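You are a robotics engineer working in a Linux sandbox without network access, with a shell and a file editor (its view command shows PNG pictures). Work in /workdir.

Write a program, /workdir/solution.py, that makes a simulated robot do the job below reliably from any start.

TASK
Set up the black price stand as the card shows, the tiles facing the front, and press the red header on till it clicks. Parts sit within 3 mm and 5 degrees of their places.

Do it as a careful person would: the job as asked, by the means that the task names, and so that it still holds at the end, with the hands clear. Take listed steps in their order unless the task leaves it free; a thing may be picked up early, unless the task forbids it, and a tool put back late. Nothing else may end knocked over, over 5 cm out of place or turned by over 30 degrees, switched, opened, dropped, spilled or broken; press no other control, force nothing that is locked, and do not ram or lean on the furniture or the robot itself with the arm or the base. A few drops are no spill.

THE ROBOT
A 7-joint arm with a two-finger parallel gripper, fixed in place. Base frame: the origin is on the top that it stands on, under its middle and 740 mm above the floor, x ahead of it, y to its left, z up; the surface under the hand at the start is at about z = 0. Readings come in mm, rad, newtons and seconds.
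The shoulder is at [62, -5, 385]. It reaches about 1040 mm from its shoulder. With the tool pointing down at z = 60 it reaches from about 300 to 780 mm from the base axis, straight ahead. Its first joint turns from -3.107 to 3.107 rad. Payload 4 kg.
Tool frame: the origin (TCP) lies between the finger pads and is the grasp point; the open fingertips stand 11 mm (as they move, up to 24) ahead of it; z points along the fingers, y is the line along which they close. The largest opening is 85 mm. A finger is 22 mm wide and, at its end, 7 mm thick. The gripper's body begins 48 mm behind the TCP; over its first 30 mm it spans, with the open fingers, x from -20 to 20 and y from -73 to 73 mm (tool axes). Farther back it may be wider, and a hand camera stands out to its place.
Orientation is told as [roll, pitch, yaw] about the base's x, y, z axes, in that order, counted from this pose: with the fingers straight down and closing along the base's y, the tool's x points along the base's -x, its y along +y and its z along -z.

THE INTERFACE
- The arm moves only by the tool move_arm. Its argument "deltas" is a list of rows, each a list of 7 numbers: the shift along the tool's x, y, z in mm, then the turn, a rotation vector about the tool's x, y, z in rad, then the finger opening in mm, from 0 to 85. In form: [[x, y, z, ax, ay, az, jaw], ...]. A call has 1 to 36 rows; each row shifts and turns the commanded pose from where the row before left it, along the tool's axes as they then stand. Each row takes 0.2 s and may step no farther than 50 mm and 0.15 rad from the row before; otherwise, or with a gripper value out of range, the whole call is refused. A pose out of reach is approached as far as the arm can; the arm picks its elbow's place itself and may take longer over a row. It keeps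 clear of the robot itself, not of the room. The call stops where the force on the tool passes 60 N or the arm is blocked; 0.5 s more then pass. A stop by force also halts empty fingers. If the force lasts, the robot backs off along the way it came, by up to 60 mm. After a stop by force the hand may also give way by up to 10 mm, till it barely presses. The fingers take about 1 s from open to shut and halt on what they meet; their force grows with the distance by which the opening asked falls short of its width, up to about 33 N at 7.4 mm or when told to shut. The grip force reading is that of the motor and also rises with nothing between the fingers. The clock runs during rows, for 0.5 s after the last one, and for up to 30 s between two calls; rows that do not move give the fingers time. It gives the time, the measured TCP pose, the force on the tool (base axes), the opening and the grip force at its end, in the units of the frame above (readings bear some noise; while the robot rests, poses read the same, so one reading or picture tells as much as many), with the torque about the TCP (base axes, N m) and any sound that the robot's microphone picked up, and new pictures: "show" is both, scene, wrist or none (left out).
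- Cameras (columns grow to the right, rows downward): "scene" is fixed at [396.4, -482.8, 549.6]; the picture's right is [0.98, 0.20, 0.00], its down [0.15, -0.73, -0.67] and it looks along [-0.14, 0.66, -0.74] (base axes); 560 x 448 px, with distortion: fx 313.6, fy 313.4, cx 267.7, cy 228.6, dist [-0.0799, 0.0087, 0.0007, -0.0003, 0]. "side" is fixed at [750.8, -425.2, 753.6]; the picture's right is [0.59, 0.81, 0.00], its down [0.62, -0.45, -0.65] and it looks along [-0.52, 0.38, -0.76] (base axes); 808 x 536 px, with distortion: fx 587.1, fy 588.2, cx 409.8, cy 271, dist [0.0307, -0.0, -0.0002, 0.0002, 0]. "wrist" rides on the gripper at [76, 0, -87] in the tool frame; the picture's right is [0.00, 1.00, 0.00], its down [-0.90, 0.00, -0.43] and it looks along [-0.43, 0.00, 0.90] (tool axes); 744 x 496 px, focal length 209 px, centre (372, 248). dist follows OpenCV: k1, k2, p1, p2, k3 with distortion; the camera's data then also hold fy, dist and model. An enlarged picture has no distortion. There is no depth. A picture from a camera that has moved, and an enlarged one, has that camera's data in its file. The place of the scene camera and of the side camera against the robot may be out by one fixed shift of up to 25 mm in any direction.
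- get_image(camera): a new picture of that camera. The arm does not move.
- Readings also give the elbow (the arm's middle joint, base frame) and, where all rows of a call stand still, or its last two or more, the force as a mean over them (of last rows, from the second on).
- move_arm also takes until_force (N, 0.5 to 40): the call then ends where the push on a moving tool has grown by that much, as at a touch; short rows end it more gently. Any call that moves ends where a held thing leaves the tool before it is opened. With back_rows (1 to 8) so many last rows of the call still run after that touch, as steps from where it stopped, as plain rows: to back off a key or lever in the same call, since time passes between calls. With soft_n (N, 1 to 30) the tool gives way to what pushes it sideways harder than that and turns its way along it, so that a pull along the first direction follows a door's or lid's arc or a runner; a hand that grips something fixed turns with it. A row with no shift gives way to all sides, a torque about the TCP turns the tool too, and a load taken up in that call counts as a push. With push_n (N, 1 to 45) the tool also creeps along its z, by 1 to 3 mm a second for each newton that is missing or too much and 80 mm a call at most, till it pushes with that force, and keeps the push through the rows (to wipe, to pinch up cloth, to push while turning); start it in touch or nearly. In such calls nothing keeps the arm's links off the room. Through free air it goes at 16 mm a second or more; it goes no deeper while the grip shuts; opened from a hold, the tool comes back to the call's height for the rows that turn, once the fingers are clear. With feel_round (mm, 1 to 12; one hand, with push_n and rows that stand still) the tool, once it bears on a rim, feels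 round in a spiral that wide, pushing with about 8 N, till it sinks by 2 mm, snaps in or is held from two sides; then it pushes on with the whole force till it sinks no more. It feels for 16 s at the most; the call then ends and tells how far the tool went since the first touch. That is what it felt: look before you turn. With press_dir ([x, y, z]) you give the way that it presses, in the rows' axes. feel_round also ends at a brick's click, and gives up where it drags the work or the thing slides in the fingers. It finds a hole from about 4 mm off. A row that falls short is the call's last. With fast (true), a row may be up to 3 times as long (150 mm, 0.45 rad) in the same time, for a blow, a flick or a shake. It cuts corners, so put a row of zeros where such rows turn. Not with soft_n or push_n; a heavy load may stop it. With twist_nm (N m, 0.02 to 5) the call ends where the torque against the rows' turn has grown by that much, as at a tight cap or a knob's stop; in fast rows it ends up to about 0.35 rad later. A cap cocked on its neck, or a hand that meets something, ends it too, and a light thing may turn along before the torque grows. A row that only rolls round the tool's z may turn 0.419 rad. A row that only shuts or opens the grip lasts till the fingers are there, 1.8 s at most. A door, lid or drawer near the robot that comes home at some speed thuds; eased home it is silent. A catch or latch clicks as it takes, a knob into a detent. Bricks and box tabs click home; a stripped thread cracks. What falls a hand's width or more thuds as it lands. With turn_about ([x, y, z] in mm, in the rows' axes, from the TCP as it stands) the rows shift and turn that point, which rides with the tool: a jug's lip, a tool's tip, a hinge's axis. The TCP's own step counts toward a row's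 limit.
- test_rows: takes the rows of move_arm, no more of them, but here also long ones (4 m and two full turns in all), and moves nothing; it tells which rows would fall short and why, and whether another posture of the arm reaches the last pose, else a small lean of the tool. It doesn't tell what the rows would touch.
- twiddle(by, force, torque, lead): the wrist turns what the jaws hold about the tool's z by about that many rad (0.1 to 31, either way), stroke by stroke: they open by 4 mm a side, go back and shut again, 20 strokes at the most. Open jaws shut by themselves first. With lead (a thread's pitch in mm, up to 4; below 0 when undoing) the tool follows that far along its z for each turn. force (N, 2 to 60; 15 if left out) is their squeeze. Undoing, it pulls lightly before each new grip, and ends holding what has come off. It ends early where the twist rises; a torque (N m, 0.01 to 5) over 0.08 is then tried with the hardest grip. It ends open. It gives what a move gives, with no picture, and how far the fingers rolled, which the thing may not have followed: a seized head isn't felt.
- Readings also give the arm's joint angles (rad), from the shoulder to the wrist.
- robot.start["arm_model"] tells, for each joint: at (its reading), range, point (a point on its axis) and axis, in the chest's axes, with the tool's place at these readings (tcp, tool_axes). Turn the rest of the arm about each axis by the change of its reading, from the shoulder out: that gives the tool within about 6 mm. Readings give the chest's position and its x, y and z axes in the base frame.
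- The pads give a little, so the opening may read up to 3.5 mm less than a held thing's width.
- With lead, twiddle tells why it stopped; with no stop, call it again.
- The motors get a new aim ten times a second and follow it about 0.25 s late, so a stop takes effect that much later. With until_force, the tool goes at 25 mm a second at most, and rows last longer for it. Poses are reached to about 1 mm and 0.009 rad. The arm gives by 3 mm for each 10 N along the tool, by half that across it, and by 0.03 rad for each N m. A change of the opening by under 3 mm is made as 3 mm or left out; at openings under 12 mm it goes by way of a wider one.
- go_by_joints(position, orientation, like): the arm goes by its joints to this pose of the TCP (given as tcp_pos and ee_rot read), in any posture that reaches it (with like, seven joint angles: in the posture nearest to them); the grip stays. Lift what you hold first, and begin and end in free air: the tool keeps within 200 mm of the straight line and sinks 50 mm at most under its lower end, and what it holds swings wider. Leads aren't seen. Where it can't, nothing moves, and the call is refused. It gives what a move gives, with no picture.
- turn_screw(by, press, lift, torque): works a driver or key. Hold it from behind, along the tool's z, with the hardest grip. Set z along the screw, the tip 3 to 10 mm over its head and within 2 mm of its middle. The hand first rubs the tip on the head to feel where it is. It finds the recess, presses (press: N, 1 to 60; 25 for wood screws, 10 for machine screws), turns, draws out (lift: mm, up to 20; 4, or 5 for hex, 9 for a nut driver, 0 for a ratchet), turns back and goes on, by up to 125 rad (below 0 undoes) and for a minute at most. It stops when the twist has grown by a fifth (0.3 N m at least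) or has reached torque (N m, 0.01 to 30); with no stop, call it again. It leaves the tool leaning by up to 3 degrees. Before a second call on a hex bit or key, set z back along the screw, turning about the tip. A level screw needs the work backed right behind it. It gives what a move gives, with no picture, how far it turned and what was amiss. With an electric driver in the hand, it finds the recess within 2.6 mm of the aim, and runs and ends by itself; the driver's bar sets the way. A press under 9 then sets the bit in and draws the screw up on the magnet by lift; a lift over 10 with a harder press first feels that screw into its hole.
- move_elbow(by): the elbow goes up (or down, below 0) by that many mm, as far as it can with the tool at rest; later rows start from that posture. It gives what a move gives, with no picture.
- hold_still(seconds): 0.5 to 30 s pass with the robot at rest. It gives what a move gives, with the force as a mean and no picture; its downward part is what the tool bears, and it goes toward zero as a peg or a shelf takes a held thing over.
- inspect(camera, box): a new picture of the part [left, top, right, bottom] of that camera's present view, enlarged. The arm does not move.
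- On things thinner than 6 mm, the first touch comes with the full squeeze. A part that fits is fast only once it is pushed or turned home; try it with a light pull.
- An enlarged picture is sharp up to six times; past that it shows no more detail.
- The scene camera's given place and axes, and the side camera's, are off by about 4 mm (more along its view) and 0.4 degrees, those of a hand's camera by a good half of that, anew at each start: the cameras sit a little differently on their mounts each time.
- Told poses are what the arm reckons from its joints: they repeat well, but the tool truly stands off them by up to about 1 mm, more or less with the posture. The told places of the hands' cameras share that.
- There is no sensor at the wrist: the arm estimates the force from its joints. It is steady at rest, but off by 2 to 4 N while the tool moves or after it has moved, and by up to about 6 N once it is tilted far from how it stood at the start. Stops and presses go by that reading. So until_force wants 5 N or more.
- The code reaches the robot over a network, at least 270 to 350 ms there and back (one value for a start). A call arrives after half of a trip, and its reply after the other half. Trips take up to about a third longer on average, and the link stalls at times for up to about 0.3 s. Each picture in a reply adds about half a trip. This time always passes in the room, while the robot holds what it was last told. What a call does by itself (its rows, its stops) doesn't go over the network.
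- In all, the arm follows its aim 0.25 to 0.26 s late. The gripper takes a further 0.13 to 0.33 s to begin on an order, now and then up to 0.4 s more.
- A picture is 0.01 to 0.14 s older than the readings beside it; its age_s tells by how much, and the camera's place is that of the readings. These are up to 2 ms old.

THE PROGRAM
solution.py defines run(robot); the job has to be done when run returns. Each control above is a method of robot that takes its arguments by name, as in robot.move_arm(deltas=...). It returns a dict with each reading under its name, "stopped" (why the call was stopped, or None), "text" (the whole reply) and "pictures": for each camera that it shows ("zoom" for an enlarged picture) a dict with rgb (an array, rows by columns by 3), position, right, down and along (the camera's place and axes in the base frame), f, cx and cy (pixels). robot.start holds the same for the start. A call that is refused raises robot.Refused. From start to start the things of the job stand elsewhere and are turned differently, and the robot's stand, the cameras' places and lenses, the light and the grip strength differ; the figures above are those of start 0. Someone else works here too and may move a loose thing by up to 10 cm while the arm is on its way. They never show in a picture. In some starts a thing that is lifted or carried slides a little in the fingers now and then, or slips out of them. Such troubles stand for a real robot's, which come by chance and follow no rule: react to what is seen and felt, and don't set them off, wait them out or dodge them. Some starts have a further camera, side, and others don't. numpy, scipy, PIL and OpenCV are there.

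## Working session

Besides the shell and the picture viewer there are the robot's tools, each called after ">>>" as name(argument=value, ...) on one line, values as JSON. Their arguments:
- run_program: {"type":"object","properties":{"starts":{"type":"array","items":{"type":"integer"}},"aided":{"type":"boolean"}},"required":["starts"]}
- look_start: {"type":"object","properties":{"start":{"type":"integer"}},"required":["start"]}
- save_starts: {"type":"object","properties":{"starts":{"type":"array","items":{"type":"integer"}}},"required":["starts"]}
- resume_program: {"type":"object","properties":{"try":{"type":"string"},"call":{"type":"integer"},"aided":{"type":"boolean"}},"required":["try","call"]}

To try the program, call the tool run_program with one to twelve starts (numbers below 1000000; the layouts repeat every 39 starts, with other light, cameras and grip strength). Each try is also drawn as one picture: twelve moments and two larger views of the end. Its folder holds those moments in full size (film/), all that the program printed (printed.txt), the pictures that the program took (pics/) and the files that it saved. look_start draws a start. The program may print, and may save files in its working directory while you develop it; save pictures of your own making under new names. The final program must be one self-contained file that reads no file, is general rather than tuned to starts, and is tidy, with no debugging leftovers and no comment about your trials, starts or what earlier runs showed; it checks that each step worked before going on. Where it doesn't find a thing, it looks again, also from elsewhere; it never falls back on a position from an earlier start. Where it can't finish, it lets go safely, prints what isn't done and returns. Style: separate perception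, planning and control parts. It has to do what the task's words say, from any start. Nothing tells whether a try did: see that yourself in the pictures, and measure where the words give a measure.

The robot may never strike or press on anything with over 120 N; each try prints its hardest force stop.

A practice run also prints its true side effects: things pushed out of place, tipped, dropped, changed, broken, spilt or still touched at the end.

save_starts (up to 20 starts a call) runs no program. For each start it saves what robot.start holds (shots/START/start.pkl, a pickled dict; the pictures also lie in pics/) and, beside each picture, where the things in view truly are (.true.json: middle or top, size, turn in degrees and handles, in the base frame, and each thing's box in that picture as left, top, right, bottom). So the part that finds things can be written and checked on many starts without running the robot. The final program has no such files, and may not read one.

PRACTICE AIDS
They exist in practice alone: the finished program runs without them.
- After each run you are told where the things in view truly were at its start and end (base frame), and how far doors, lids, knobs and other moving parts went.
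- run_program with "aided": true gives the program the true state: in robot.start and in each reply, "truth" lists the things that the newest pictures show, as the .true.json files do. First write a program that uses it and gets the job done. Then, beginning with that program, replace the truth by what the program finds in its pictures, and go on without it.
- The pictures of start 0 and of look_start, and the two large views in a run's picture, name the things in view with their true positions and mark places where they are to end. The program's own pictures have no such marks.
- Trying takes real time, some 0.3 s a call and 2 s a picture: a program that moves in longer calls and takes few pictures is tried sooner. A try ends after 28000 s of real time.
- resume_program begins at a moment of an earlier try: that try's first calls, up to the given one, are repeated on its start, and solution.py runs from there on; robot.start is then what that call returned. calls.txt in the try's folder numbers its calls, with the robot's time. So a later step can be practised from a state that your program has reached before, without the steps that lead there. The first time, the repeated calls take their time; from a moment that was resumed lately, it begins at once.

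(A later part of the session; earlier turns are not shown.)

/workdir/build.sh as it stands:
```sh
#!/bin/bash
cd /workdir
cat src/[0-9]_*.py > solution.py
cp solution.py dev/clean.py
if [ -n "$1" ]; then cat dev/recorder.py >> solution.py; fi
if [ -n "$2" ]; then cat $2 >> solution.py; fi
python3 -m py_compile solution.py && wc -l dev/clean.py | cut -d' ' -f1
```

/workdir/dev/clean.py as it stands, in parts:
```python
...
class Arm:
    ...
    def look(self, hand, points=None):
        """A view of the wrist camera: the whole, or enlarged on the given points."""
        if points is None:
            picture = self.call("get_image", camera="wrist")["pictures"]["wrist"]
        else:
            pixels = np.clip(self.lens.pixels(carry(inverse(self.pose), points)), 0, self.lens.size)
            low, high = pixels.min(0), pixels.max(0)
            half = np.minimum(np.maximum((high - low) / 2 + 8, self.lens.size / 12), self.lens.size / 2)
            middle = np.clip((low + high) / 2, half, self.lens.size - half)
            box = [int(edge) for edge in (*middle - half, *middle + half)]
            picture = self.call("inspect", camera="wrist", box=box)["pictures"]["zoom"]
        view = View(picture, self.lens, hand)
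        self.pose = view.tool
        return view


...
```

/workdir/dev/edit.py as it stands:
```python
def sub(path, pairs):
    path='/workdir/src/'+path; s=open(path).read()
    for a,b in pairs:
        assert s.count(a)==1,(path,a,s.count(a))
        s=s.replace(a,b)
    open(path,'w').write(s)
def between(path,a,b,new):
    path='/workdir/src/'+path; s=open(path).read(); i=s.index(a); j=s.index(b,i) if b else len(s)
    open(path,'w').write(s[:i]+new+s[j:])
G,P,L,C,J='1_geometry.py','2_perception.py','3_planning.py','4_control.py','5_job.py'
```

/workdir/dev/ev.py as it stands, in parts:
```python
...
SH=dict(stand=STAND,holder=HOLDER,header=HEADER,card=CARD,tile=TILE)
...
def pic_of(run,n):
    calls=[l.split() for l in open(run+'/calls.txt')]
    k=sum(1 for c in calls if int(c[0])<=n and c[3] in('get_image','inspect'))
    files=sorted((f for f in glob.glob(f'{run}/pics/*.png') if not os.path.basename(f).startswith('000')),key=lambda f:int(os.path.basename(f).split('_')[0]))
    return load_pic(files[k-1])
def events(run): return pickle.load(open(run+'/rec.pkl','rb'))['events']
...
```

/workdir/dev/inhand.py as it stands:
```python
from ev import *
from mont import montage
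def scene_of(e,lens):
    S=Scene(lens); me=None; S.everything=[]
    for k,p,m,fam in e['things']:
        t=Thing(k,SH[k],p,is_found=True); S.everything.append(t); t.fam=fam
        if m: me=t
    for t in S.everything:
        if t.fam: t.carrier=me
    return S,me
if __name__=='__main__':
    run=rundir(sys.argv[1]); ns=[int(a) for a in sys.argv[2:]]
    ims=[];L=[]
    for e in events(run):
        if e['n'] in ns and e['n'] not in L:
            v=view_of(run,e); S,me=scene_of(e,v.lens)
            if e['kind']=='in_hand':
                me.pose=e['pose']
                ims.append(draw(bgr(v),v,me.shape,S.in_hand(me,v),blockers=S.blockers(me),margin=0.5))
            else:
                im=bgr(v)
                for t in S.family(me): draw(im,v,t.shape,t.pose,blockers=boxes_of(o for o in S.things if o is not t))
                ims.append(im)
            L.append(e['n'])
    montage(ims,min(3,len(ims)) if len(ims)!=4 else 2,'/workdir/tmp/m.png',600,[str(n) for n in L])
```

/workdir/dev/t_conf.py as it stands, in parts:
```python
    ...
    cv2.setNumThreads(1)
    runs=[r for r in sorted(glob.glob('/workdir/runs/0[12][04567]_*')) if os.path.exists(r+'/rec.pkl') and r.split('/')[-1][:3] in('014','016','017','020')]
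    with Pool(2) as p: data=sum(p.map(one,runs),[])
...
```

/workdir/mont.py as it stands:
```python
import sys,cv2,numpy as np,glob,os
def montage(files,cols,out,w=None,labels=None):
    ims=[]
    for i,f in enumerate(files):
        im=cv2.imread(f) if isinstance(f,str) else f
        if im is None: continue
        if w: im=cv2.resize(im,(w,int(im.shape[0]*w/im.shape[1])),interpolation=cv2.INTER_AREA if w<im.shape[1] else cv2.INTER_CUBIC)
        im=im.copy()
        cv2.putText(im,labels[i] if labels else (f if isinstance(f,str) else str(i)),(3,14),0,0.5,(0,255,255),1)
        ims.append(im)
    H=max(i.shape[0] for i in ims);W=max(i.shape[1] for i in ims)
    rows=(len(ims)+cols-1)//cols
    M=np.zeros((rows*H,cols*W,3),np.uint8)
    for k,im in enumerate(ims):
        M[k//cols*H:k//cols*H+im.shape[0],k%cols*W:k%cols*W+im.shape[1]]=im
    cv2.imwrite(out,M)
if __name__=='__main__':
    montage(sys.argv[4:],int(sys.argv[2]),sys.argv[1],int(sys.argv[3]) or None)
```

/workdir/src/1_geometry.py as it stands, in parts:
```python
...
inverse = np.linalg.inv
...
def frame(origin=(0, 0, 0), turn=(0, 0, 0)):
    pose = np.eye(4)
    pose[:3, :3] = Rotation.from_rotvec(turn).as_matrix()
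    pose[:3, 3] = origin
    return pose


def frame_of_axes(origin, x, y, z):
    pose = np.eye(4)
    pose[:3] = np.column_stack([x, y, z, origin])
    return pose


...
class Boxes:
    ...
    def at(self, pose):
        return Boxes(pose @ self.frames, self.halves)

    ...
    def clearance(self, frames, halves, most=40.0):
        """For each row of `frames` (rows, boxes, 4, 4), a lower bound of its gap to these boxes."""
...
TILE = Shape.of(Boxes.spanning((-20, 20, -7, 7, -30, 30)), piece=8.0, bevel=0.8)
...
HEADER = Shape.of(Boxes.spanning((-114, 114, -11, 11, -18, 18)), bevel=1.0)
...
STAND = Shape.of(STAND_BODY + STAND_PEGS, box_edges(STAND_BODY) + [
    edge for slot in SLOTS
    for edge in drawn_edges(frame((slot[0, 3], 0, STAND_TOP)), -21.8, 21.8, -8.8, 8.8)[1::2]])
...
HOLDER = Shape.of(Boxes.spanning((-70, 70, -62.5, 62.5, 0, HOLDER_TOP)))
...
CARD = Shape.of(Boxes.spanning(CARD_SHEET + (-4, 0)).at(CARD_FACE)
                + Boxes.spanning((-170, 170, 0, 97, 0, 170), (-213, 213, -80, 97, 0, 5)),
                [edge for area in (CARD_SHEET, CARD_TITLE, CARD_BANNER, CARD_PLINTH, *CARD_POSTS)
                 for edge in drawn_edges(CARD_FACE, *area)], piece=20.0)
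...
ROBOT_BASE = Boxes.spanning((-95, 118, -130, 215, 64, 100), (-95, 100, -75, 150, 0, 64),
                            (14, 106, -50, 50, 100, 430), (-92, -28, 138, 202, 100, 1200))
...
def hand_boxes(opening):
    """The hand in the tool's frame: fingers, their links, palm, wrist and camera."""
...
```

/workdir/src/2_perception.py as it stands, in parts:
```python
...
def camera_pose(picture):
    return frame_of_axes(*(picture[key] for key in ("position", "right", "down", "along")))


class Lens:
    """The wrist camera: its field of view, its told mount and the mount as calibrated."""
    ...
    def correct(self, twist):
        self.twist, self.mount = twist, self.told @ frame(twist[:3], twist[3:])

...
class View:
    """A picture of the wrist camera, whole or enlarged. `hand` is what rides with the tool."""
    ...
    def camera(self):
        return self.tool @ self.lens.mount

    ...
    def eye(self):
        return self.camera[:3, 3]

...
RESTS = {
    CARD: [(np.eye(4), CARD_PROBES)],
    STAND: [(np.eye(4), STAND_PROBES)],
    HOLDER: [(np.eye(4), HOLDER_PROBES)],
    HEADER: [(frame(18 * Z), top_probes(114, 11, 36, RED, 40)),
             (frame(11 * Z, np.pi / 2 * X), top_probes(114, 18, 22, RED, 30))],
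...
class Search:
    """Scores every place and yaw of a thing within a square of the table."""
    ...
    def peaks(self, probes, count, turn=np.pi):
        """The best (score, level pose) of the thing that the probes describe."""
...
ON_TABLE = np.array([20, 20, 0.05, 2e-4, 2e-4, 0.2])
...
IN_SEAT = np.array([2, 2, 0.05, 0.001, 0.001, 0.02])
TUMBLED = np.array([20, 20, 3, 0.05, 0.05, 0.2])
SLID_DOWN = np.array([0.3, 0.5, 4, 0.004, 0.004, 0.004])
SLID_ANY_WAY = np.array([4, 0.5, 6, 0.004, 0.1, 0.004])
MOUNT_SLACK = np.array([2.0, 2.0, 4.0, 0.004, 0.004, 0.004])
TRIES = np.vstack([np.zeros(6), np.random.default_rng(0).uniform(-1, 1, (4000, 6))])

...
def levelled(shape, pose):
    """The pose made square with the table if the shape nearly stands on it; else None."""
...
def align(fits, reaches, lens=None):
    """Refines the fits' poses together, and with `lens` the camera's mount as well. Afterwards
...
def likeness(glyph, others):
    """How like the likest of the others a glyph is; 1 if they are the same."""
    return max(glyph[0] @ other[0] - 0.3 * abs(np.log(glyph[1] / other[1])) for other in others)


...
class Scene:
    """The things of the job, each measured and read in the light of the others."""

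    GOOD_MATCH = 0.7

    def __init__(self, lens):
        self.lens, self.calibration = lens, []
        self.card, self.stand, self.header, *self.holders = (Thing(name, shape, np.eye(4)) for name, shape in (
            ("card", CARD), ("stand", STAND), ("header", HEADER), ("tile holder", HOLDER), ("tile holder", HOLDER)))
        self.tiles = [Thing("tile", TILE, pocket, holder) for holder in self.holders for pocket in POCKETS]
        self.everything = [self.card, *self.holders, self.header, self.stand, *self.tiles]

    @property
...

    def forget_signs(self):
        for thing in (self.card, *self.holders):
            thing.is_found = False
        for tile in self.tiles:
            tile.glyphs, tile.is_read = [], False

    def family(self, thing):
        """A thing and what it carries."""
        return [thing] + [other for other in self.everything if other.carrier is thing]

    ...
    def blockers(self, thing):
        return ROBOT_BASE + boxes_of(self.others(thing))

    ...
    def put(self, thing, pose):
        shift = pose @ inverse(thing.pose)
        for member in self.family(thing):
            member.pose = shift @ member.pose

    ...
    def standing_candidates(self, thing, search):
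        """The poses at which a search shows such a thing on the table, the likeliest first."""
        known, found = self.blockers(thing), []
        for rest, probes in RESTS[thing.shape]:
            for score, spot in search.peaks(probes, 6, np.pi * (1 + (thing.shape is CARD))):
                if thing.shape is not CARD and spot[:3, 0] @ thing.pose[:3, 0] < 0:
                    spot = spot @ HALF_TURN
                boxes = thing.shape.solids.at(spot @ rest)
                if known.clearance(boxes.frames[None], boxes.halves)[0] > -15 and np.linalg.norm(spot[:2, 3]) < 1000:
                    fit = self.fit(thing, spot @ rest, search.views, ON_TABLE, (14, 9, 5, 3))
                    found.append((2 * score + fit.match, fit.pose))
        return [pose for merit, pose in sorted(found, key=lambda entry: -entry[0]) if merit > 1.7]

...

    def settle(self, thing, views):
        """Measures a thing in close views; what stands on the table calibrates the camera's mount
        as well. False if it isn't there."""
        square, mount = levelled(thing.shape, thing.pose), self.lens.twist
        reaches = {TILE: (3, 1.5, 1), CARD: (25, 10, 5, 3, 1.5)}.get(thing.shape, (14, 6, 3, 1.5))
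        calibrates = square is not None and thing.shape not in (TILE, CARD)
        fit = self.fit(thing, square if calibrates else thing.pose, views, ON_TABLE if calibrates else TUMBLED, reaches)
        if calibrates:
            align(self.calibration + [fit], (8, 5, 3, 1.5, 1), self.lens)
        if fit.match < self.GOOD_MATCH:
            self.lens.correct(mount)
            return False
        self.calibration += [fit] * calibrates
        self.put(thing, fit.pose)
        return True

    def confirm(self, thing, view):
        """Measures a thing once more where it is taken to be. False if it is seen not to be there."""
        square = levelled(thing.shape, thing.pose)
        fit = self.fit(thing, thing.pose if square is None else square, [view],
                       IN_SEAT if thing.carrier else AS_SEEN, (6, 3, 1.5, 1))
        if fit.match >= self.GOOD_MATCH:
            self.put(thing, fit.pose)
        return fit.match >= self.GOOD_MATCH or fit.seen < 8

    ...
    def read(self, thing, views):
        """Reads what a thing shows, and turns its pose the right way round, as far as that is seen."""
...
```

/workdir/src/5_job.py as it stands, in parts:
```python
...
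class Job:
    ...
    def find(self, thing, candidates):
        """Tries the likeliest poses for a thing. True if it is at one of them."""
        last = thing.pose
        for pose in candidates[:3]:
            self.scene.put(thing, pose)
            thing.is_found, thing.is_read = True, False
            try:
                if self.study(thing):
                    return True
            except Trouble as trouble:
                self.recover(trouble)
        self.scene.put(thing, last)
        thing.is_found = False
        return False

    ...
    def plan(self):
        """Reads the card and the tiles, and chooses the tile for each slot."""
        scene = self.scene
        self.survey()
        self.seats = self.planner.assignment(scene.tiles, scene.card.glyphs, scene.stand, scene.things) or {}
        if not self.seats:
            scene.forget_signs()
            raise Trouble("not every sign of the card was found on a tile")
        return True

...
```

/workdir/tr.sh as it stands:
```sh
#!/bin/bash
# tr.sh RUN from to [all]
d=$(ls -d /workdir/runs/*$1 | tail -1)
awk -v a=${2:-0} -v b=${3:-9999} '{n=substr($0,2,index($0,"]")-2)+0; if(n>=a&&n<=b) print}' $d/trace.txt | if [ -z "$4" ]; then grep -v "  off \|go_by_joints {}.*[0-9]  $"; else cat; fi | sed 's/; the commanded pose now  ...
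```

```bash
cd /workdir && for r in 17:135 18:38 22:35 23:35; do echo == $r; ./tr.sh 022_start${r%:*} 0 ${r#*:} | grep "candidates\|settle\|RECOVER\|read\|likeness\|GONE" | sed 's/ lens \[.*//; s/ tw\[[^]]*\]//; s/ t0.0)/)/g' | cut -c1-150; done
```

```text
== 17:135
[  7] candidates card (355.0 -490.6 0.0 y174.1)
[  9] settle card True (351.1 -476.7 1.1 y174.3 t0.5) m0.88/118 err[-0.2 -8.4 -131.9 y0.3 tilt0]
[  9] read card True (351.1 -476.7 1.1 y174.3 t0.5)
[  9] candidates tile holder (680.0 -129.6 0.0 y-8.8) (141.6 -226.4 -0.0 y10.9)
[ 13] settle tile holder True (672.4 -135.0 0.0 y-9.1) m0.74/342 err[-0.6 8.0 0.0 y-0.1 tilt0]
[ 13] read tile holder False (672.4 -135.0 0.0 y-9.1)
[ 15] settle tile holder False (672.4 -135.0 0.0 y-9.1) m0.63/515 err[-0.6 8.0 0.0 y-0.1 tilt0]
[ 20] settle tile holder True (144.0 -215.7 0.0 y10.8) m0.76/374 err[1.9 -5.8 0.0 y-0.2 tilt0]
[ 20] read tile holder False (144.0 -215.7 0.0 y10.8)
[ 22] settle tile holder False (144.0 -215.7 0.0 y10.8) m0.67/569 err[1.9 -5.8 0.0 y-0.2 tilt0]
[ 22] candidates tile holder (677.9 -134.1 0.0 y-9.4) (139.6 -222.8 -0.0 y10.6)
[ 26] settle tile holder True (672.1 -134.8 -0.0 y-9.3) m0.71/344 err[-0.3 7.8 -0.0 y-0.3 tilt0]
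[ 26] read tile holder False (672.1 -134.8 -0.0 y-9.3)
[ 28] settle tile holder False (672.1 -134.8 -0.0 y-9.3) m0.63/524 err[-0.3 7.8 -0.0 y-0.3 tilt0]
[ 33] settle tile holder True (144.0 -215.5 0.0 y10.7) m0.75/369 err[1.9 -6.0 0.0 y-0.3 tilt0]
[ 33] read tile holder False (144.0 -215.5 0.0 y10.7)
[ 35] settle tile holder False (144.0 -215.5 0.0 y10.7) m0.64/566 err[1.9 -6.0 0.0 y-0.3 tilt0]
[ 35] candidates header 
[ 35] candidates stand (384.0 -211.7 0.0 y-18.2)
[ 39] settle stand False (384.0 -211.7 0.0 y-18.2) m0.47/288 err[-0.5 4.8 0.0 y-0.2 tilt0]
[ 39] RECOVER the tile holder was not found
[ 46] candidates tile holder (145.7 -213.4 -0.0 y10.6) (670.1 -132.5 -0.0 y-9.4)
[ 50] settle tile holder False (145.7 -213.4 -0.0 y10.6) m0.65/325 err[-0.2 -7.7 -0.0 y-0.4 tilt0]
[ 55] settle tile holder False (670.1 -132.5 -0.0 y-9.4) m0.69/345 err[2.0 5.8 -0.0 y-0.4 tilt0]
[ 55] candidates tile holder (145.7 -213.4 -0.0 y10.6) (670.1 -132.5 -0.0 y-9.4)
[ 59] settle tile holder False (145.7 -213.4 -0.0 y10.6) m0.66/328 err[-0.2 -7.7 -0.0 y-0.4 tilt0]
[ 64] settle tile holder False (670.1 -132.5 -0.0 y-9.4) m0.67/345 err[2.0 5.8 -0.0 y-0.4 tilt0]
[ 64] candidates header (371.5 -328.1 18.0 y0.1) (372.0 -311.5 11.0 y0.8 t90.0)
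[ 68] settle header False (371.5 -328.1 18.0 y0.1) m0.67/134 err[-5.5 8.1 0.0 y0.1 tilt0]
[ 72] settle header False (372.0 -311.5 11.0 y0.8 t90.0) m0.68/134 err[-6.0 -8.5 -7.0 y0.8 tilt0]
[ 72] candidates stand (380.1 -213.2 -0.0 y-18.0)
[ 76] settle stand False (380.1 -213.2 -0.0 y-18.0) m0.60/289 err[2.8 7.4 -0.0 y-0.0 tilt0]
[ 76] RECOVER the tile holder was not found
[ 83] candidates tile holder (672.2 -138.2 -0.0 y-9.6) (141.8 -220.2 -0.0 y10.6)
[ 87] settle tile holder True (671.4 -130.7 -0.1 y-11.0) m0.90/347 err[1.0 3.9 -0.1 y-2.0 tilt0]
[ 87] read tile holder True (671.4 -130.7 -0.1 y-11.0)
[ 87] candidates tile holder (148.5 -219.0 -0.0 y9.3)
[ 92] settle tile holder False (148.5 -219.0 -0.0 y9.3) m0.61/366 err[-1.9 -1.7 -0.0 y-1.7 tilt0]
[ 92] candidates header (614.3 -755.9 18.0 y-7.5) (364.6 -324.0 18.0 y-1.4) (564.6 -749.1 18.0 y-7.4) (633.3 -762.9 11.0 y-7.7 t90.0)
[ 92] RECOVER no place to look from
[ 97] settle header True (362.8 -320.9 18.1 y-1.8) m0.92/134 err[3.2 0.9 0.1 y-1.8 tilt0]
[ 97] read header True (362.8 -320.9 18.1 y-1.8)
[ 97] candidates stand (388.2 -213.3 -0.0 y-20.0)
[101] settle stand True (385.1 -208.0 -0.1 y-18.3) m0.95/290 err[-0.4 0.9 -0.1 y-0.3 tilt0]
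[101] read stand True (385.1 -208.0 -0.1 y161.7)
[101] RECOVER the tile holder was not found
[108] candidates tile holder (145.9 -221.2 0.0 y10.7)
[113] settle tile holder True (146.4 -221.8 0.0 y10.9) m0.96/371 err[0.8 0.7 0.0 y-0.1 tilt0]
[113] read tile holder True (146.4 -221.8 0.0 y10.9)
[113] likeness [[0.99, 0.98, -0.1], [0.49, 0.33, 0.3], [0.98, 0.97, 0.6], [0.49, 0.34, 0.31]]
[113] RECOVER not every sign of the card was found on a tile
[121] candidates card (351.6 -486.1 0.0 y173.9)
[124] settle card True (351.5 -482.7 -1.4 y173.9 t1.2) m0.82/124 err[-1.3 -2.4 -134.4 y-0.1 tilt0]
[124] read card True (351.5 -482.7 -1.4 y173.9 t1.2)
[124] candidates tile holder (145.7 -222.8 0.0 y10.9)
[128] settle tile holder True (146.2 -221.8 -0.1 y11.0) m0.93/371 err[0.9 0.6 -0.1 y-0.0 tilt0]
[128] read tile holder True (146.2 -221.8 -0.1 y11.0)
[128] candidates tile holder 
[128] RECOVER the tile holder was not found
== 18:38
[  7] candidates card (414.2 535.9 0.0 y7.3)
[  9] settle card True (409.4 539.1 -2.8 y7.4 t0.8) m0.92/126 err[-1.7 -0.7 -135.8 y0.4 tilt0]
[  9] read card True (409.4 539.1 -2.8 y7.4 t0.8)
[  9] candidates tile holder (51.7 306.4 0.0 y-22.3) (637.6 282.5 0.0 y-34.8)
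[ 13] settle tile holder True (50.3 305.2 0.0 y-21.8) m0.98/349 err[0.5 -0.7 0.0 y0.2 tilt0]
[ 13] read tile holder True (50.3 305.2 0.0 y-21.8)
[ 13] candidates tile holder (639.7 283.9 -0.0 y-34.6) (613.6 301.4 -0.0 y-35.0)
[ 17] settle tile holder True (640.5 283.6 -0.0 y-34.9) m0.96/373 err[-0.2 -0.6 -0.0 y0.1 tilt0]
[ 17] read tile holder True (640.5 283.6 -0.0 y-34.9)
[ 17] candidates header (336.9 349.7 18.0 y-0.3)
[ 21] settle header True (336.8 350.0 18.0 y-0.3) m1.00/134 err[-0.2 -1.0 0.0 y-0.3 tilt0]
[ 21] read header True (336.8 350.0 18.0 y-0.3)
[ 21] candidates stand 
[ 21] RECOVER the stand was not found
[ 28] candidates stand (353.3 251.7 -0.0 y2.7)
[ 32] settle stand True (353.2 251.3 -0.0 y2.6) m0.94/286 err[0.1 -0.7 -0.0 y-0.4 tilt0]
[ 32] read stand True (353.2 251.3 -0.0 y2.6)
[ 32] likeness [[0.97, -0.1, -0.26], [0.99, 0.96, 0.5], [0.99, 0.61, 0.6], [0.99, 0.96, 0.51]]
== 22:35
[  7] candidates card (13.6 455.0 -0.1 y87.4)
[  9] settle card True (14.7 453.7 -0.6 y87.3 t0.4) m0.92/123 err[-0.2 -1.7 -133.6 y0.3 tilt0]
[  9] read card True (14.7 453.7 -0.6 y87.3 t0.4)
[  9] candidates tile holder (327.6 98.7 -0.0 y82.4) (301.4 629.7 0.0 y-59.0)
[ 13] settle tile holder True (328.0 98.7 -0.0 y82.5) m0.97/351 err[0.6 1.1 -0.0 y0.5 tilt0]
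[ 13] read tile holder True (328.0 98.7 -0.0 y82.5)
[ 13] candidates tile holder (300.2 629.0 0.0 y-58.8)
[ 17] settle tile holder True (302.3 629.2 0.0 y-59.1) m0.99/355 err[0.5 0.6 0.0 y-0.1 tilt0]
[ 17] read tile holder True (302.3 629.2 0.0 y-59.1)
[ 17] candidates header (180.6 372.8 18.0 y83.9) (181.4 367.9 11.0 y83.3 t90.0)
[ 21] settle header True (180.0 372.6 18.1 y84.0) m1.00/134 err[0.4 1.0 0.1 y-0.0 tilt0]
[ 21] read header True (180.0 372.6 18.1 y84.0)
[ 21] candidates stand 
[ 21] RECOVER the stand was not found
[ 28] candidates stand (310.9 384.3 0.0 y-73.2)
[ 32] settle stand True (311.5 383.8 0.0 y-73.1) m0.95/289 err[0.3 1.5 0.0 y-0.1 tilt0]
[ 32] read stand True (311.5 383.8 0.0 y106.9)
[ 32] likeness [[0.98, -0.14, -0.17], [0.99, 0.99, 0.5], [0.97, 0.63, 0.62], [0.99, 0.98, 0.5]]
== 23:35
[  7] candidates card (301.6 261.8 -0.0 y42.3)
[  9] settle card True (301.0 261.1 0.5 y41.3 t0.4) m0.89/123 err[0.9 -2.0 -132.5 y-0.7 tilt0]
[  9] read card True (301.0 261.1 0.5 y41.3 t0.4)
[  9] candidates tile holder (330.8 -91.9 0.0 y63.9) (741.6 270.9 0.0 y20.2)
[ 13] settle tile holder True (330.2 -92.5 0.0 y63.9) m1.00/352 err[0.6 0.0 0.0 y-0.1 tilt0]
[ 13] read tile holder True (330.2 -92.5 0.0 y63.9)
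[ 13] candidates tile holder (741.1 271.8 0.0 y20.0) (713.6 261.4 0.0 y19.5)
[ 17] settle tile holder True (739.6 274.0 0.0 y20.4) m1.00/372 err[-0.4 0.1 0.0 y0.4 tilt0]
[ 17] read tile holder True (739.6 274.0 0.0 y20.4)
[ 17] candidates header (406.5 142.3 18.0 y48.4) (-108.3 450.8 11.0 y51.2 t90.0) (407.7 139.7 11.0 y48.0 t90.0)
[ 21] settle header True (406.5 142.4 18.1 y48.4) m1.00/134 err[-0.1 -0.8 0.1 y0.4 tilt0]
[ 21] read header True (406.5 142.4 18.1 y48.4)
[ 21] candidates stand 
[ 21] RECOVER the stand was not found
[ 28] candidates stand (505.9 73.5 -0.0 y20.5)
[ 32] settle stand True (506.2 73.3 0.1 y20.5) m0.98/286 err[-0.1 -0.7 0.1 y-0.5 tilt0]
[ 32] read stand True (506.2 73.3 0.1 y20.5)
[ 32] likeness [[0.98, -0.09, -0.16], [0.99, 0.99, 0.49], [0.99, 0.62, 0.62], [0.99, 0.99, 0.49]]
```

```bash
cd /workdir && for f in runs/02[02]_*/trace.txt runs/014_*/trace.txt; do echo $(basename $(dirname $f)) $(grep "settle stand True" $f | tail -1 | sed 's/.* lens//'); done; ./tr.sh 022_start17 0 135 | grep "settle" | sed 's/ tw\[[^]]*\]//; s/ t0.0)/)/g; s/err.*lens//' | cut -c1-150 | sed -n '2,5p;17,40p'; python3 dev/inhand.py 022_start17 13 20 39 9
```

```text
020_start12 [-1.37 1.92 2.74] [0.02 0.11 0.07]
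020_start13 [-2.94 2.64 1.08] [-0.14 0.16 -0.44]
020_start16 [-0.92 0.95 1.64] [0.13 0.15 0.15]
020_start2 [ 0.1 -0.3 2.66] [-0.28 -0.15 0.02]
020_start4 [-0.46 -0.79 4.87] [-0.14 0.24 -0.13]
020_start5 [-1.59 1.92 4. ] [-0.03 -0.36 -0.12]
022_start13 [-2.62 2.18 1.12] [-0.23 0.1 -0.43]
022_start14 [ 0.16 -1.43 0.46] [-0.19 -0.15 0. ]
022_start15 [-0.52 -0.43 -0.48] [-0.07 0.04 -0.15]
022_start17 [1.29 3.85 6.52] [ 0.08 -0.28 0.25]
022_start18 [ 0.09 -1.78 -2.86] [-0.24 -0.16 -0.16]
022_start19 [1.36 1.35 0.01] [-0.18 -0.12 0.29]
022_start20 [-0.29 -0.34 -2.85] [-0.02 -0.13 -0.21]
022_start21 [-0.24 -0.92 -2.69] [ 0.13 -0.3 -0.01]
022_start22 [ 1.22 -0.49 0.39] [-0.19 -0.13 -0.15]
022_start23 [-0.07 -2.36 0.38] [-0.18 0.26 -0.18]
022_start24 [-1.94 -0.07 -5.94] [-0.08 0.14 -0.14]
022_start25 [0.91 2.2 0.61] [ 0.24 0.25 -0.41]
014_start0 [ 1.77 -0.84 0.66] [ 0.07 0.03 -0.11]
014_start10 [ 1.98 -2.3 0. ] [-0.13 0.18 0.18]
014_start11 [-0.03 1.11 -3.4 ] [ 0.02 0.14 -0.09]
014_start12 [-2.34 1.66 2.16] [-0.01 0.3 0.03]
014_start2 [0.31 0.28 2.17] [-0.2 -0.16 -0.05]
014_start3 [-0.78 0.6 1.68] [ 0.03 0.08 -0.02]
014_start4 [-0.12 -0.35 4.43] [-0.08 0.18 -0.1 ]
014_start5 [-1.57 3.09 3.82] [ 0.2 -0.36 -0.13]
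014_start6 [0.81 0.63 1.62] [-0.02 -0.03 -0.04]
014_start7 [-1.02 2.62 -1.28] [ 0.07 -0.04 -0.07]
014_start8 [ 0.25 1.1 -0.51] [ 0.3 -0.02 0.23]
014_start9 [-1.06 2.09 -1.23] [ 0.12 -0.4 0.11]
[ 13] settle tile holder True (672.4 -135.0 0.0 y-9.1) m0.74/342  [ 0.47 -0.74  1.42] [ 0.08 -0.03 -0.06]
[ 15] settle tile holder False (672.4 -135.0 0.0 y-9.1) m0.63/515  [ 0.47 -0.74  1.42] [ 0.08 -0.03 -0.06]
[ 20] settle tile holder True (144.0 -215.7 0.0 y10.8) m0.76/374  [-0.69 -1.24  2.19] [0.03 0.26 0.5 ]
[ 22] settle tile holder False (144.0 -215.7 0.0 y10.8) m0.67/569  [-0.69 -1.24  2.19] [0.03 0.26 0.5 ]
[ 76] settle stand False (380.1 -213.2 -0.0 y-18.0) m0.60/289  [-0.86 -1.28  2.02] [0.01 0.3  0.56]
[ 87] settle tile holder True (671.4 -130.7 -0.1 y-11.0) m0.90/347  [2.35 0.37 4.25] [-0.11 -0.52  1.77]
[ 92] settle tile holder False (148.5 -219.0 -0.0 y9.3) m0.61/366  [2.35 0.37 4.25] [-0.11 -0.52  1.77]
[ 97] settle header True (362.8 -320.9 18.1 y-1.8) m0.92/134  [2.65 3.23 7.35] [ 0.05 -0.84  1.9 ]
[101] settle stand True (385.1 -208.0 -0.1 y-18.3) m0.95/290  [1.29 3.85 6.52] [ 0.08 -0.28  0.25]
[113] settle tile holder True (146.4 -221.8 0.0 y10.9) m0.96/371  [1.15 3.93 6.55] [ 0.1  -0.25  0.24]
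[124] settle card True (351.5 -482.7 -1.4 y173.9 t1.2) m0.82/124  [1.15 3.93 6.55] [ 0.1  -0.25  0.24]
[128] settle tile holder True (146.2 -221.8 -0.1 y11.0) m0.93/371  [0.67 4.58 6.41] [ 0.23 -0.14  0.26]
```

View /workdir/tmp/m.png

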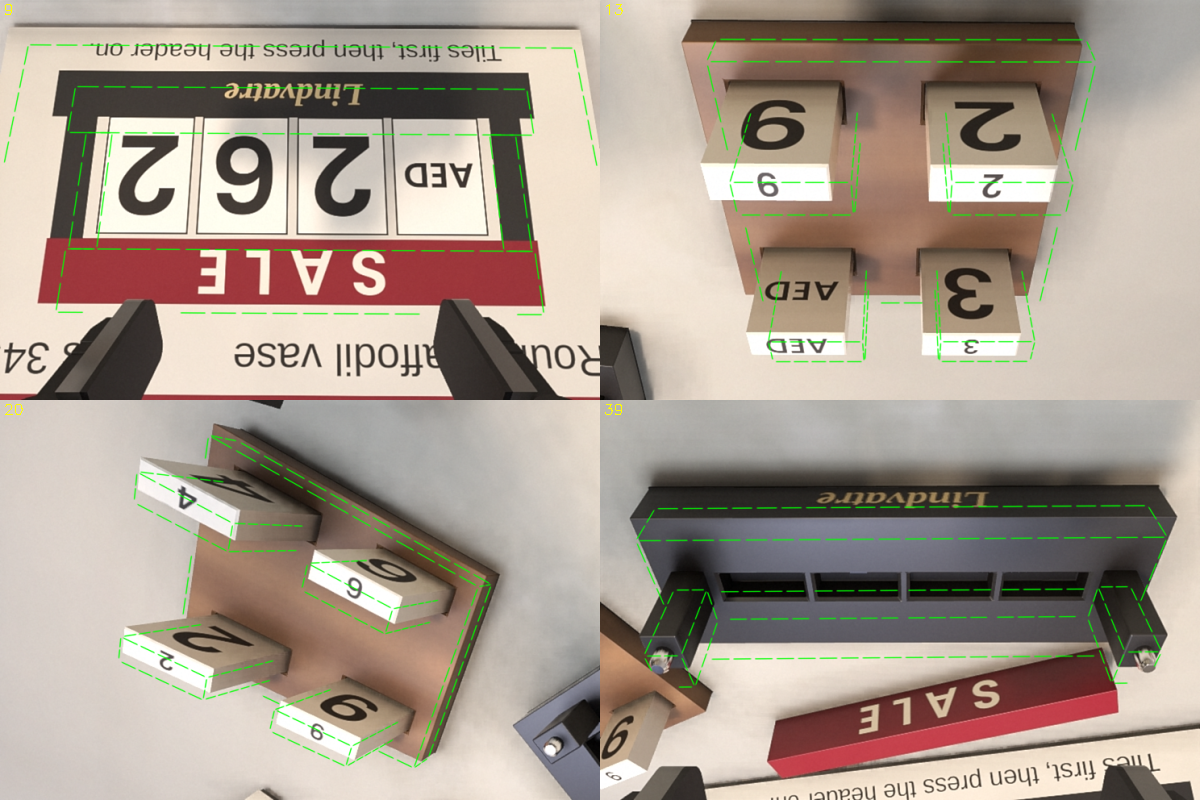

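```bash
cd /workdir/dev && cat > survey.py <<'EOF'
from inhand import *
import copy,re
from multiprocessing import Pool
def runs(prefixes):
    return [r for r in sorted(glob.glob('/workdir/runs/0*_*')) if os.path.exists(r+'/rec.pkl') and r.split('/')[-1][:3] in prefixes]
def load(run):
    ev=events(run); st=[e for e in ev if e['kind']=='settle']
    first_pick=min([e['n'] for e in ev if e['kind']=='confirm'] or [9999])
    st=[e for e in st if e['n']<first_pick]
    true_tw=[e for e in ev if e['n']>=first_pick][0]['lens']
    calls=[l.split() for l in open(run+'/calls.txt')]
    over=[int(c[0]) for c in calls if c[3]=='get_image'][:3]
    p0=pic_of(run,over[0]); e0=st[0]
    told=inverse(e0['tools'][0])@camera_pose(pic_of(run,e0['ns'][0]))
    truth={}
    for e in st+[e for e in ev if e['n']==first_pick]:
        for t in e['truth'] or []: truth.setdefault((t['name'],round(t['centre'][0]/40),round(t['centre'][1]/40)),t)
    close=[]
    for e in st:
        if len(e['ns'])<=2: close.append((e['shape'],e['pose'],[pic_of(run,n) for n in e['ns']]))
    return dict(name=run[-11:],told=told,true=told@frame(true_tw[:3],true_tw[3:]),over=[pic_of(run,n) for n in over],close=close,truth=list(truth.values()))
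def world(d,err):
    p=d['over'][0]; lens=Lens(p,camera_pose(p)@inverse(d['told']))
    def V(p):
        l0=copy.copy(lens); l0.told=d['told']
        v=View(p,l0,hand_boxes(85)); v.lens=lens; return v
    if err is not None:
        lens.told=d['true']@inverse(frame(err[:3],err[3:])); lens.correct(np.zeros(6))
    return lens,V
def truth_of(d,thing,pose):
    key={STAND:'stand',HOLDER:'holder',HEADER:'header',CARD:'card'}[thing.shape]
    ts=[t for t in d['truth'] if key in t['name']]
    if not ts: return np.nan,np.nan
    t=min(ts,key=lambda t:np.linalg.norm(pose[:2,3]-t['centre'][:2]))
    yaw=(np.degrees(np.arctan2(pose[1,0],pose[0,0]))-t['yaw']+90)%180-90
    if thing.shape is HEADER and abs(pose[2,3]-t['centre'][2])>4: return 99,yaw
    return np.linalg.norm(pose[:2,3]-t['centre'][:2]),yaw
def replay(args):
    run,seed=args
    d=load(run); rng=np.random.default_rng([seed,int(run.split('start')[1])])
    err=None if seed==0 else rng.normal(0,1,6)*[2.5,2.5,4.5,0.005,0.005,0.005]
    lens,V=world(d,err); S=Scene(lens); views=[V(p) for p in d['over']]
    search=Search(views,views[-1].tool[:3,3],600,6,ROBOT_BASE); out=[]
    for thing in S.missing:
        merits=[]
        fit0=S.fit
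        cands=S.standing_candidates(thing,search)
        res='nocand'
        for k,pose in enumerate(cands[:3]):
            cl=[c for c in d['close'] if SH[c[0]] is thing.shape and np.linalg.norm(c[1][:2,3]-pose[:2,3])<30]
            if not cl: res='false'; continue
            S.put(thing,pose); thing.is_found=True
            if thing.shape is HOLDER:
                for t in S.family(thing)[1:]: t.glyphs,t.is_read=[],False
            vs=[V(p) for p in cl[0][2]]
            ok=S.settle(thing,vs)
            if ok:
                S.read(thing,vs); e,y=truth_of(d,thing,thing.pose)
                res='ok' if thing.is_read and (not e>(12 if thing.shape is CARD else 2.6)) else 'bad(%d %.1f %.1f)'%(thing.is_read,e,y)
                if k: res+='@%d'%k
                break
            thing.is_found=False; res='unsettled'
        out.append(res)
    lik=[round(max([likeness(g,t.glyphs) for t in S.tiles if t.glyphs] or [0]),2) if g else 0 for g in S.card.glyphs]
    left=inverse(d['true'])@lens.mount
    return d['name'],seed,err if err is not None else np.zeros(6),out,min(lik or [0]),left[:3,3]
if __name__=='__main__':
    cv2.setNumThreads(1)
    R=runs(sys.argv[1].split(',')); R=[r for r in R if any(e['kind']=='confirm' for e in events(r))]
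    jobs=[(r,s) for r in R for s in map(int,sys.argv[2].split(','))]
    n=0; L=[]
    with Pool(2) as p:
        for name,seed,err,out,lik,left in p.imap(replay,jobs):
            L.append(left)
            if any(o!='ok' for o in out) or lik<0.9 or np.abs(left).max()>1.5: print(name,seed,err[:3],out,lik,left); n+=1
    print(n,'of',len(jobs),np.percentile(np.abs(L),[50,90],axis=0))
EOF
time OMP_NUM_THREADS=1 python3 survey.py 022,020 1,2
```

```text
020_start13 1 [ 0.75 -2.34 -5.  ] ['ok', 'bad(0 5.3 0.3)', 'ok', 'ok', 'ok'] 0.97 [ 0.6  -0.32  0.04]
020_start13 2 [-5.84 -1.29 -6.84] ['ok', 'bad(1 6.6 0.2)', 'bad(0 7.9 3.0)', 'nocand', 'bad(1 8.7 2.7)'] 0.62 [ 3.98 -0.21 -0.32]
022_start13 1 [ 0.75 -2.34 -5.  ] ['ok', 'bad(0 5.4 0.3)', 'ok', 'ok', 'ok'] 0.98 [-0.11  0.02 -0.04]
022_start13 2 [-5.84 -1.29 -6.84] ['ok', 'bad(1 6.1 0.1)', 'bad(0 8.1 3.0)', 'nocand', 'bad(1 7.8 2.7)'] 0.62 [ 3.4   0.39 -0.31]
022_start14 2 [ 0.13 -4.47  5.42] ['bad(0 13.0 -0.8)', 'ok', 'ok', 'ok', 'ok'] -0.05 [0.08 0.03 0.02]
022_start17 2 [-1.04  2.72  3.01] ['ok', 'bad(0 8.0 -0.4)', 'bad(0 6.1 -0.2)', 'nocand', 'bad(0 8.9 0.1)'] -0.01 [-3.34 -7.18 -5.48]
022_start18 1 [-1.13  1.39 -2.19] ['ok', 'ok', 'ok', 'ok', 'nocand'] 0.97 [-0.31 -0.06  0.41]
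022_start18 2 [-0.6   1.24  1.21] ['ok', 'ok', 'ok', 'ok', 'nocand'] 0.97 [-0.25 -0.14  0.38]
022_start19 1 [ 7.71  3.39 -5.16] ['ok', 'bad(0 11.1 -0.2)', 'bad(0 11.7 -1.7)', 'nocand', 'nocand'] -0.16 [-8.05  0.49  0.01]
022_start20 2 [ 1.41  3.92 -3.23] ['ok', 'bad(0 6.2 -0.4)@1', 'bad(1 10.4 1.9)', 'unsettled', 'ok'] 0.61 [-1.    1.82  0.65]
022_start22 1 [-0.4  -0.88 -1.74] ['ok', 'ok', 'ok', 'ok', 'nocand'] 0.95 [0.4  0.41 0.59]
022_start22 2 [-1.24 -0.33 -6.83] ['bad(0 13.3 0.5)', 'ok', 'ok', 'ok', 'nocand'] 0 [0.35 0.36 0.59]
022_start23 1 [ 0.28  3.48 -1.79] ['ok', 'bad(0 4.3 0.2)', 'ok', 'ok', 'false'] 0.98 [0.17 0.78 0.68]
022_start23 2 [ 0.73 -1.86  6.56] ['ok', 'ok', 'ok', 'ok', 'nocand'] 0.97 [0.06 0.98 0.72]
022_start24 1 [ 2.8   0.63 -5.67] ['bad(0 16.0 0.3)', 'ok', 'ok', 'ok', 'ok'] 0 [-0.09 -0.08 -0.03]
022_start25 2 [-5.07  4.52  2.69] ['ok', 'bad(0 7.9 0.4)@1', 'bad(0 8.0 0.3)', 'nocand', 'nocand'] 0.09 [ 8.77 -0.7  -0.24]
16 of 36 [[0.13 0.12 0.04]
 [3.37 0.88 0.62]]
real	1m58.474s
user	3m49.900s
sys	0m2.041s
```

```bash
cd /workdir/dev && cat > e3.py <<'EOF'
from edit import *
between(P,'    def settle(self, thing, views):','    def confirm(','''    def shift_mount(self, thing, pose, views):
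        """A first calibration: shifts the camera's mount so that views from opposite sides agree on where
        a thing stands on the table. Gives its pose."""
        poses = [self.fit(thing, pose, [view], AS_IT_SEEMS, (18, 10, 5, 3, 1.5)).pose for view in views]
        slopes = np.vstack([np.hstack([np.eye(3, 2), -view.camera[:3, :3]]) for view in views] + [0.1 * np.eye(3, 5, 2)])
        shifts = np.concatenate([(seen - pose)[:3, 3] for seen in poses] + [np.zeros(3)])
        x, y, *mount = np.linalg.lstsq(slopes, shifts, rcond=None)[0]
        self.lens.correct(self.lens.twist + (*mount, 0, 0, 0))
        return frame_of_axes(pose[:3, 3] + (x, y, 0), *poses[0][:3, :3].T)

    def settle(self, thing, views):
        """Measures a thing in close views; what stands on the table calibrates the camera's mount
        as well. False if it isn't there."""
        square, mount = levelled(thing.shape, thing.pose), self.lens.twist
        if square is None or thing.shape in (TILE, CARD):
            reaches = {TILE: (3, 1.5, 1), CARD: (25, 15, 10, 5, 3, 1.5)}.get(thing.shape, (6, 3, 1.5, 1))
            fit = self.fit(thing, thing.pose, views, AS_IT_SEEMS if thing.shape is CARD else TUMBLED, reaches)
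            is_there = fit.match >= self.GOOD_MATCH
        else:
            if self.calibration:
                fit = self.fit(thing, square, views, ON_TABLE, (14, 6, 3, 1.5))
            else:
                fit = self.fit(thing, self.shift_mount(thing, square, views), views, ON_TABLE, (4,))
            align(self.calibration + [fit], (4, 3, 1.5, 1), self.lens)
            is_there = fit.match >= self.CLOSE_MATCH
            self.calibration += [fit] * int(is_there)
        if is_there:
            self.put(thing, fit.pose)
        else:
            self.lens.correct(mount)
        return is_there

''')
sub(P,[('    GOOD_MATCH = 0.7\n','    GOOD_MATCH, CLOSE_MATCH = 0.7, 0.8\n'),
('TUMBLED = np.array(','AS_IT_SEEMS = np.array([20, 20, 6, 0.004, 0.004, 0.06])\nTUMBLED = np.array('),
('MOUNT_SLACK = np.array([2.0, 2.0, 4.0, 0.004, 0.004, 0.004])','MOUNT_SLACK = np.array([2.5, 2.5, 4.5, 0.004, 0.004, 0.004])'),
('if merit > 1.7]','if merit > MERIT[0]]'),('TRIES = np.v','MERIT = [1.4]\nTRIES = np.v')])
sub(J,[('''            thing.is_found, thing.is_read = True, False
''','''            thing.is_found, thing.is_read = True, False
            if not self.seats:
                self.scene.forget_signs(thing)
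'''),('''            scene.forget_signs()
''','''            for thing in (scene.card, *scene.holders):
                thing.is_found = False
''')])
between(P,'    def forget_signs(self):','    def family(','''    def forget_signs(self, thing):
        for member in self.family(thing):
            member.glyphs, member.is_read = [], False

''')
EOF
python3 e3.py && cd .. && ./build.sh dev && cd dev && time OMP_NUM_THREADS=1 python3 survey.py 022,020 1,2
```

```text
1773
022_start20 2 [ 1.41  3.92 -3.23] ['ok', 'bad(0 6.1 -0.4)@1', 'unsettled', 'unsettled', 'false'] 0 [-4.81 -0.79 -0.43]
022_start22 1 [-0.4  -0.88 -1.74] ['ok', 'ok', 'ok', 'ok', 'false'] 0.97 [0.39 0.38 0.61]
022_start22 2 [-1.24 -0.33 -6.83] ['ok', 'ok', 'ok', 'ok', 'false'] 0.98 [0.29 0.45 0.56]
022_start23 1 [ 0.28  3.48 -1.79] ['ok', 'ok', 'ok', 'ok', 'ok@1'] 0.98 [ 0.09 -0.    0.05]
022_start23 2 [ 0.73 -1.86  6.56] ['ok', 'ok', 'ok', 'ok', 'nocand'] 0.97 [0.08 0.89 0.67]
5 of 36 [[0.11 0.23 0.06]
 [0.63 0.77 0.31]]
real	1m50.340s
user	3m32.283s
sys	0m2.048s
```

```bash
cd /workdir/dev && cat > t_merit.py <<'EOF'
from survey import *
def merits(args):
    run,seed=args
    d=load(run); rng=np.random.default_rng([seed,int(run.split('start')[1])])
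    err=rng.normal(0,1,6)*[2.5,2.5,4.5,0.005,0.005,0.005]
    lens,V=world(d,err); S=Scene(lens); views=[V(p) for p in d['over']]
    search=Search(views,views[-1].tool[:3,3],600,6,ROBOT_BASE); out=[]
    for k,thing in enumerate(S.missing):
        if k==2: lens.correct(err)
        known,found=S.blockers(thing),[]
        for rest, probes in RESTS[thing.shape]:
            for score, spot in search.peaks(probes, 6, np.pi * (1 + (thing.shape is CARD))):
                boxes = thing.shape.solids.at(spot @ rest)
                if known.clearance(boxes.frames[None], boxes.halves)[0] > -15 and np.linalg.norm(spot[:2, 3]) < 1000:
                    fit = S.fit(thing, spot @ rest, search.views, ON_TABLE, (14, 9, 5, 3))
                    e,y=truth_of(d,thing,fit.pose)
                    found.append((2*score+fit.match,score,fit.match,e<20 and abs(y)<8,fit.pose))
        found.sort(key=lambda f:-f[0])
        good=[f for f in found if f[3]]; bad=[f for f in found if not f[3]]
        out.append((good[0][:3] if good else (0,0,0),bad[0][:3] if bad else (0,0,0)))
        if good: S.put(thing,good[0][4]); thing.is_found=True
    return d['name'],seed,np.array(out)
if __name__=='__main__':
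    cv2.setNumThreads(1)
    R=runs(sys.argv[1].split(',')); R=[r for r in R if any(e['kind']=='confirm' for e in events(r))]
    with Pool(2) as p: D=p.map(merits,[(r,s) for r in R for s in map(int,sys.argv[2].split(','))])
    A=np.array([d[2] for d in D])
    for k,n in enumerate('card h1 h2 header stand'.split()):
        print(n,'good',np.percentile(A[:,k,0,0],[0,5,25,50]),'bad',np.percentile(A[:,k,1,0],[50,75,95,100]))
        for name,seed,a in D:
            if a[k,0,0]<1.7 or a[k,1,0]>a[k,0,0]-0.05: print('   ',name,seed,a[k,0],a[k,1])
EOF
OMP_NUM_THREADS=1 python3 t_merit.py 022,020,014 2
```

```text
multiprocessing.pool.RemoteTraceback: 
"""
Traceback (most recent call last):
  File "/workdir/dev/t_merit.py", line 4, in merits
    d=load(run); rng=np.random.default_rng([seed,int(run.split('start')[1])])
  File "/workdir/dev/survey.py", line 13, in load
    p0=pic_of(run,over[0]); e0=st[0]
                               ~~^^^
IndexError: list index out of range
"""

The above exception was the direct cause of the following exception:

Traceback (most recent call last):
  File "/workdir/dev/t_merit.py", line 26, in <module>
    with Pool(2) as p: D=p.map(merits,[(r,s) for r in R for s in map(int,sys.argv[2].split(','))])
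                         ~~~~~^^^^^^^^^^^^^^^^^^^^^^^^^^^^^^^^^^^^^^^^^^^^^^^^^^^^^^^^^^^^^^^^^^^^
IndexError: list index out of range
```

```bash
cd /workdir/dev && OMP_NUM_THREADS=1 python3 t_merit.py 022,020 2
```

```text
card good [2.23 2.24 2.3  2.32] bad [1.36 1.44 1.52 1.55]
h1 good [2.46 2.56 2.7  3.03] bad [1.67 1.79 1.94 1.98]
h2 good [2.21 2.64 2.99 3.11] bad [1.49 1.69 1.83 1.97]
header good [2.11 2.22 2.31 2.39] bad [1.73 1.86 2.16 2.2 ]
stand good [0.   0.   2.04 2.37] bad [1.64 1.99 2.1  2.12]
    022_start18 2 [1.58 0.36 0.87] [1.13 0.29 0.54]
    022_start22 2 [0. 0. 0.] [1.09 0.55 0.  ]
    022_start23 2 [0. 0. 0.] [1.29 0.48 0.33]
```

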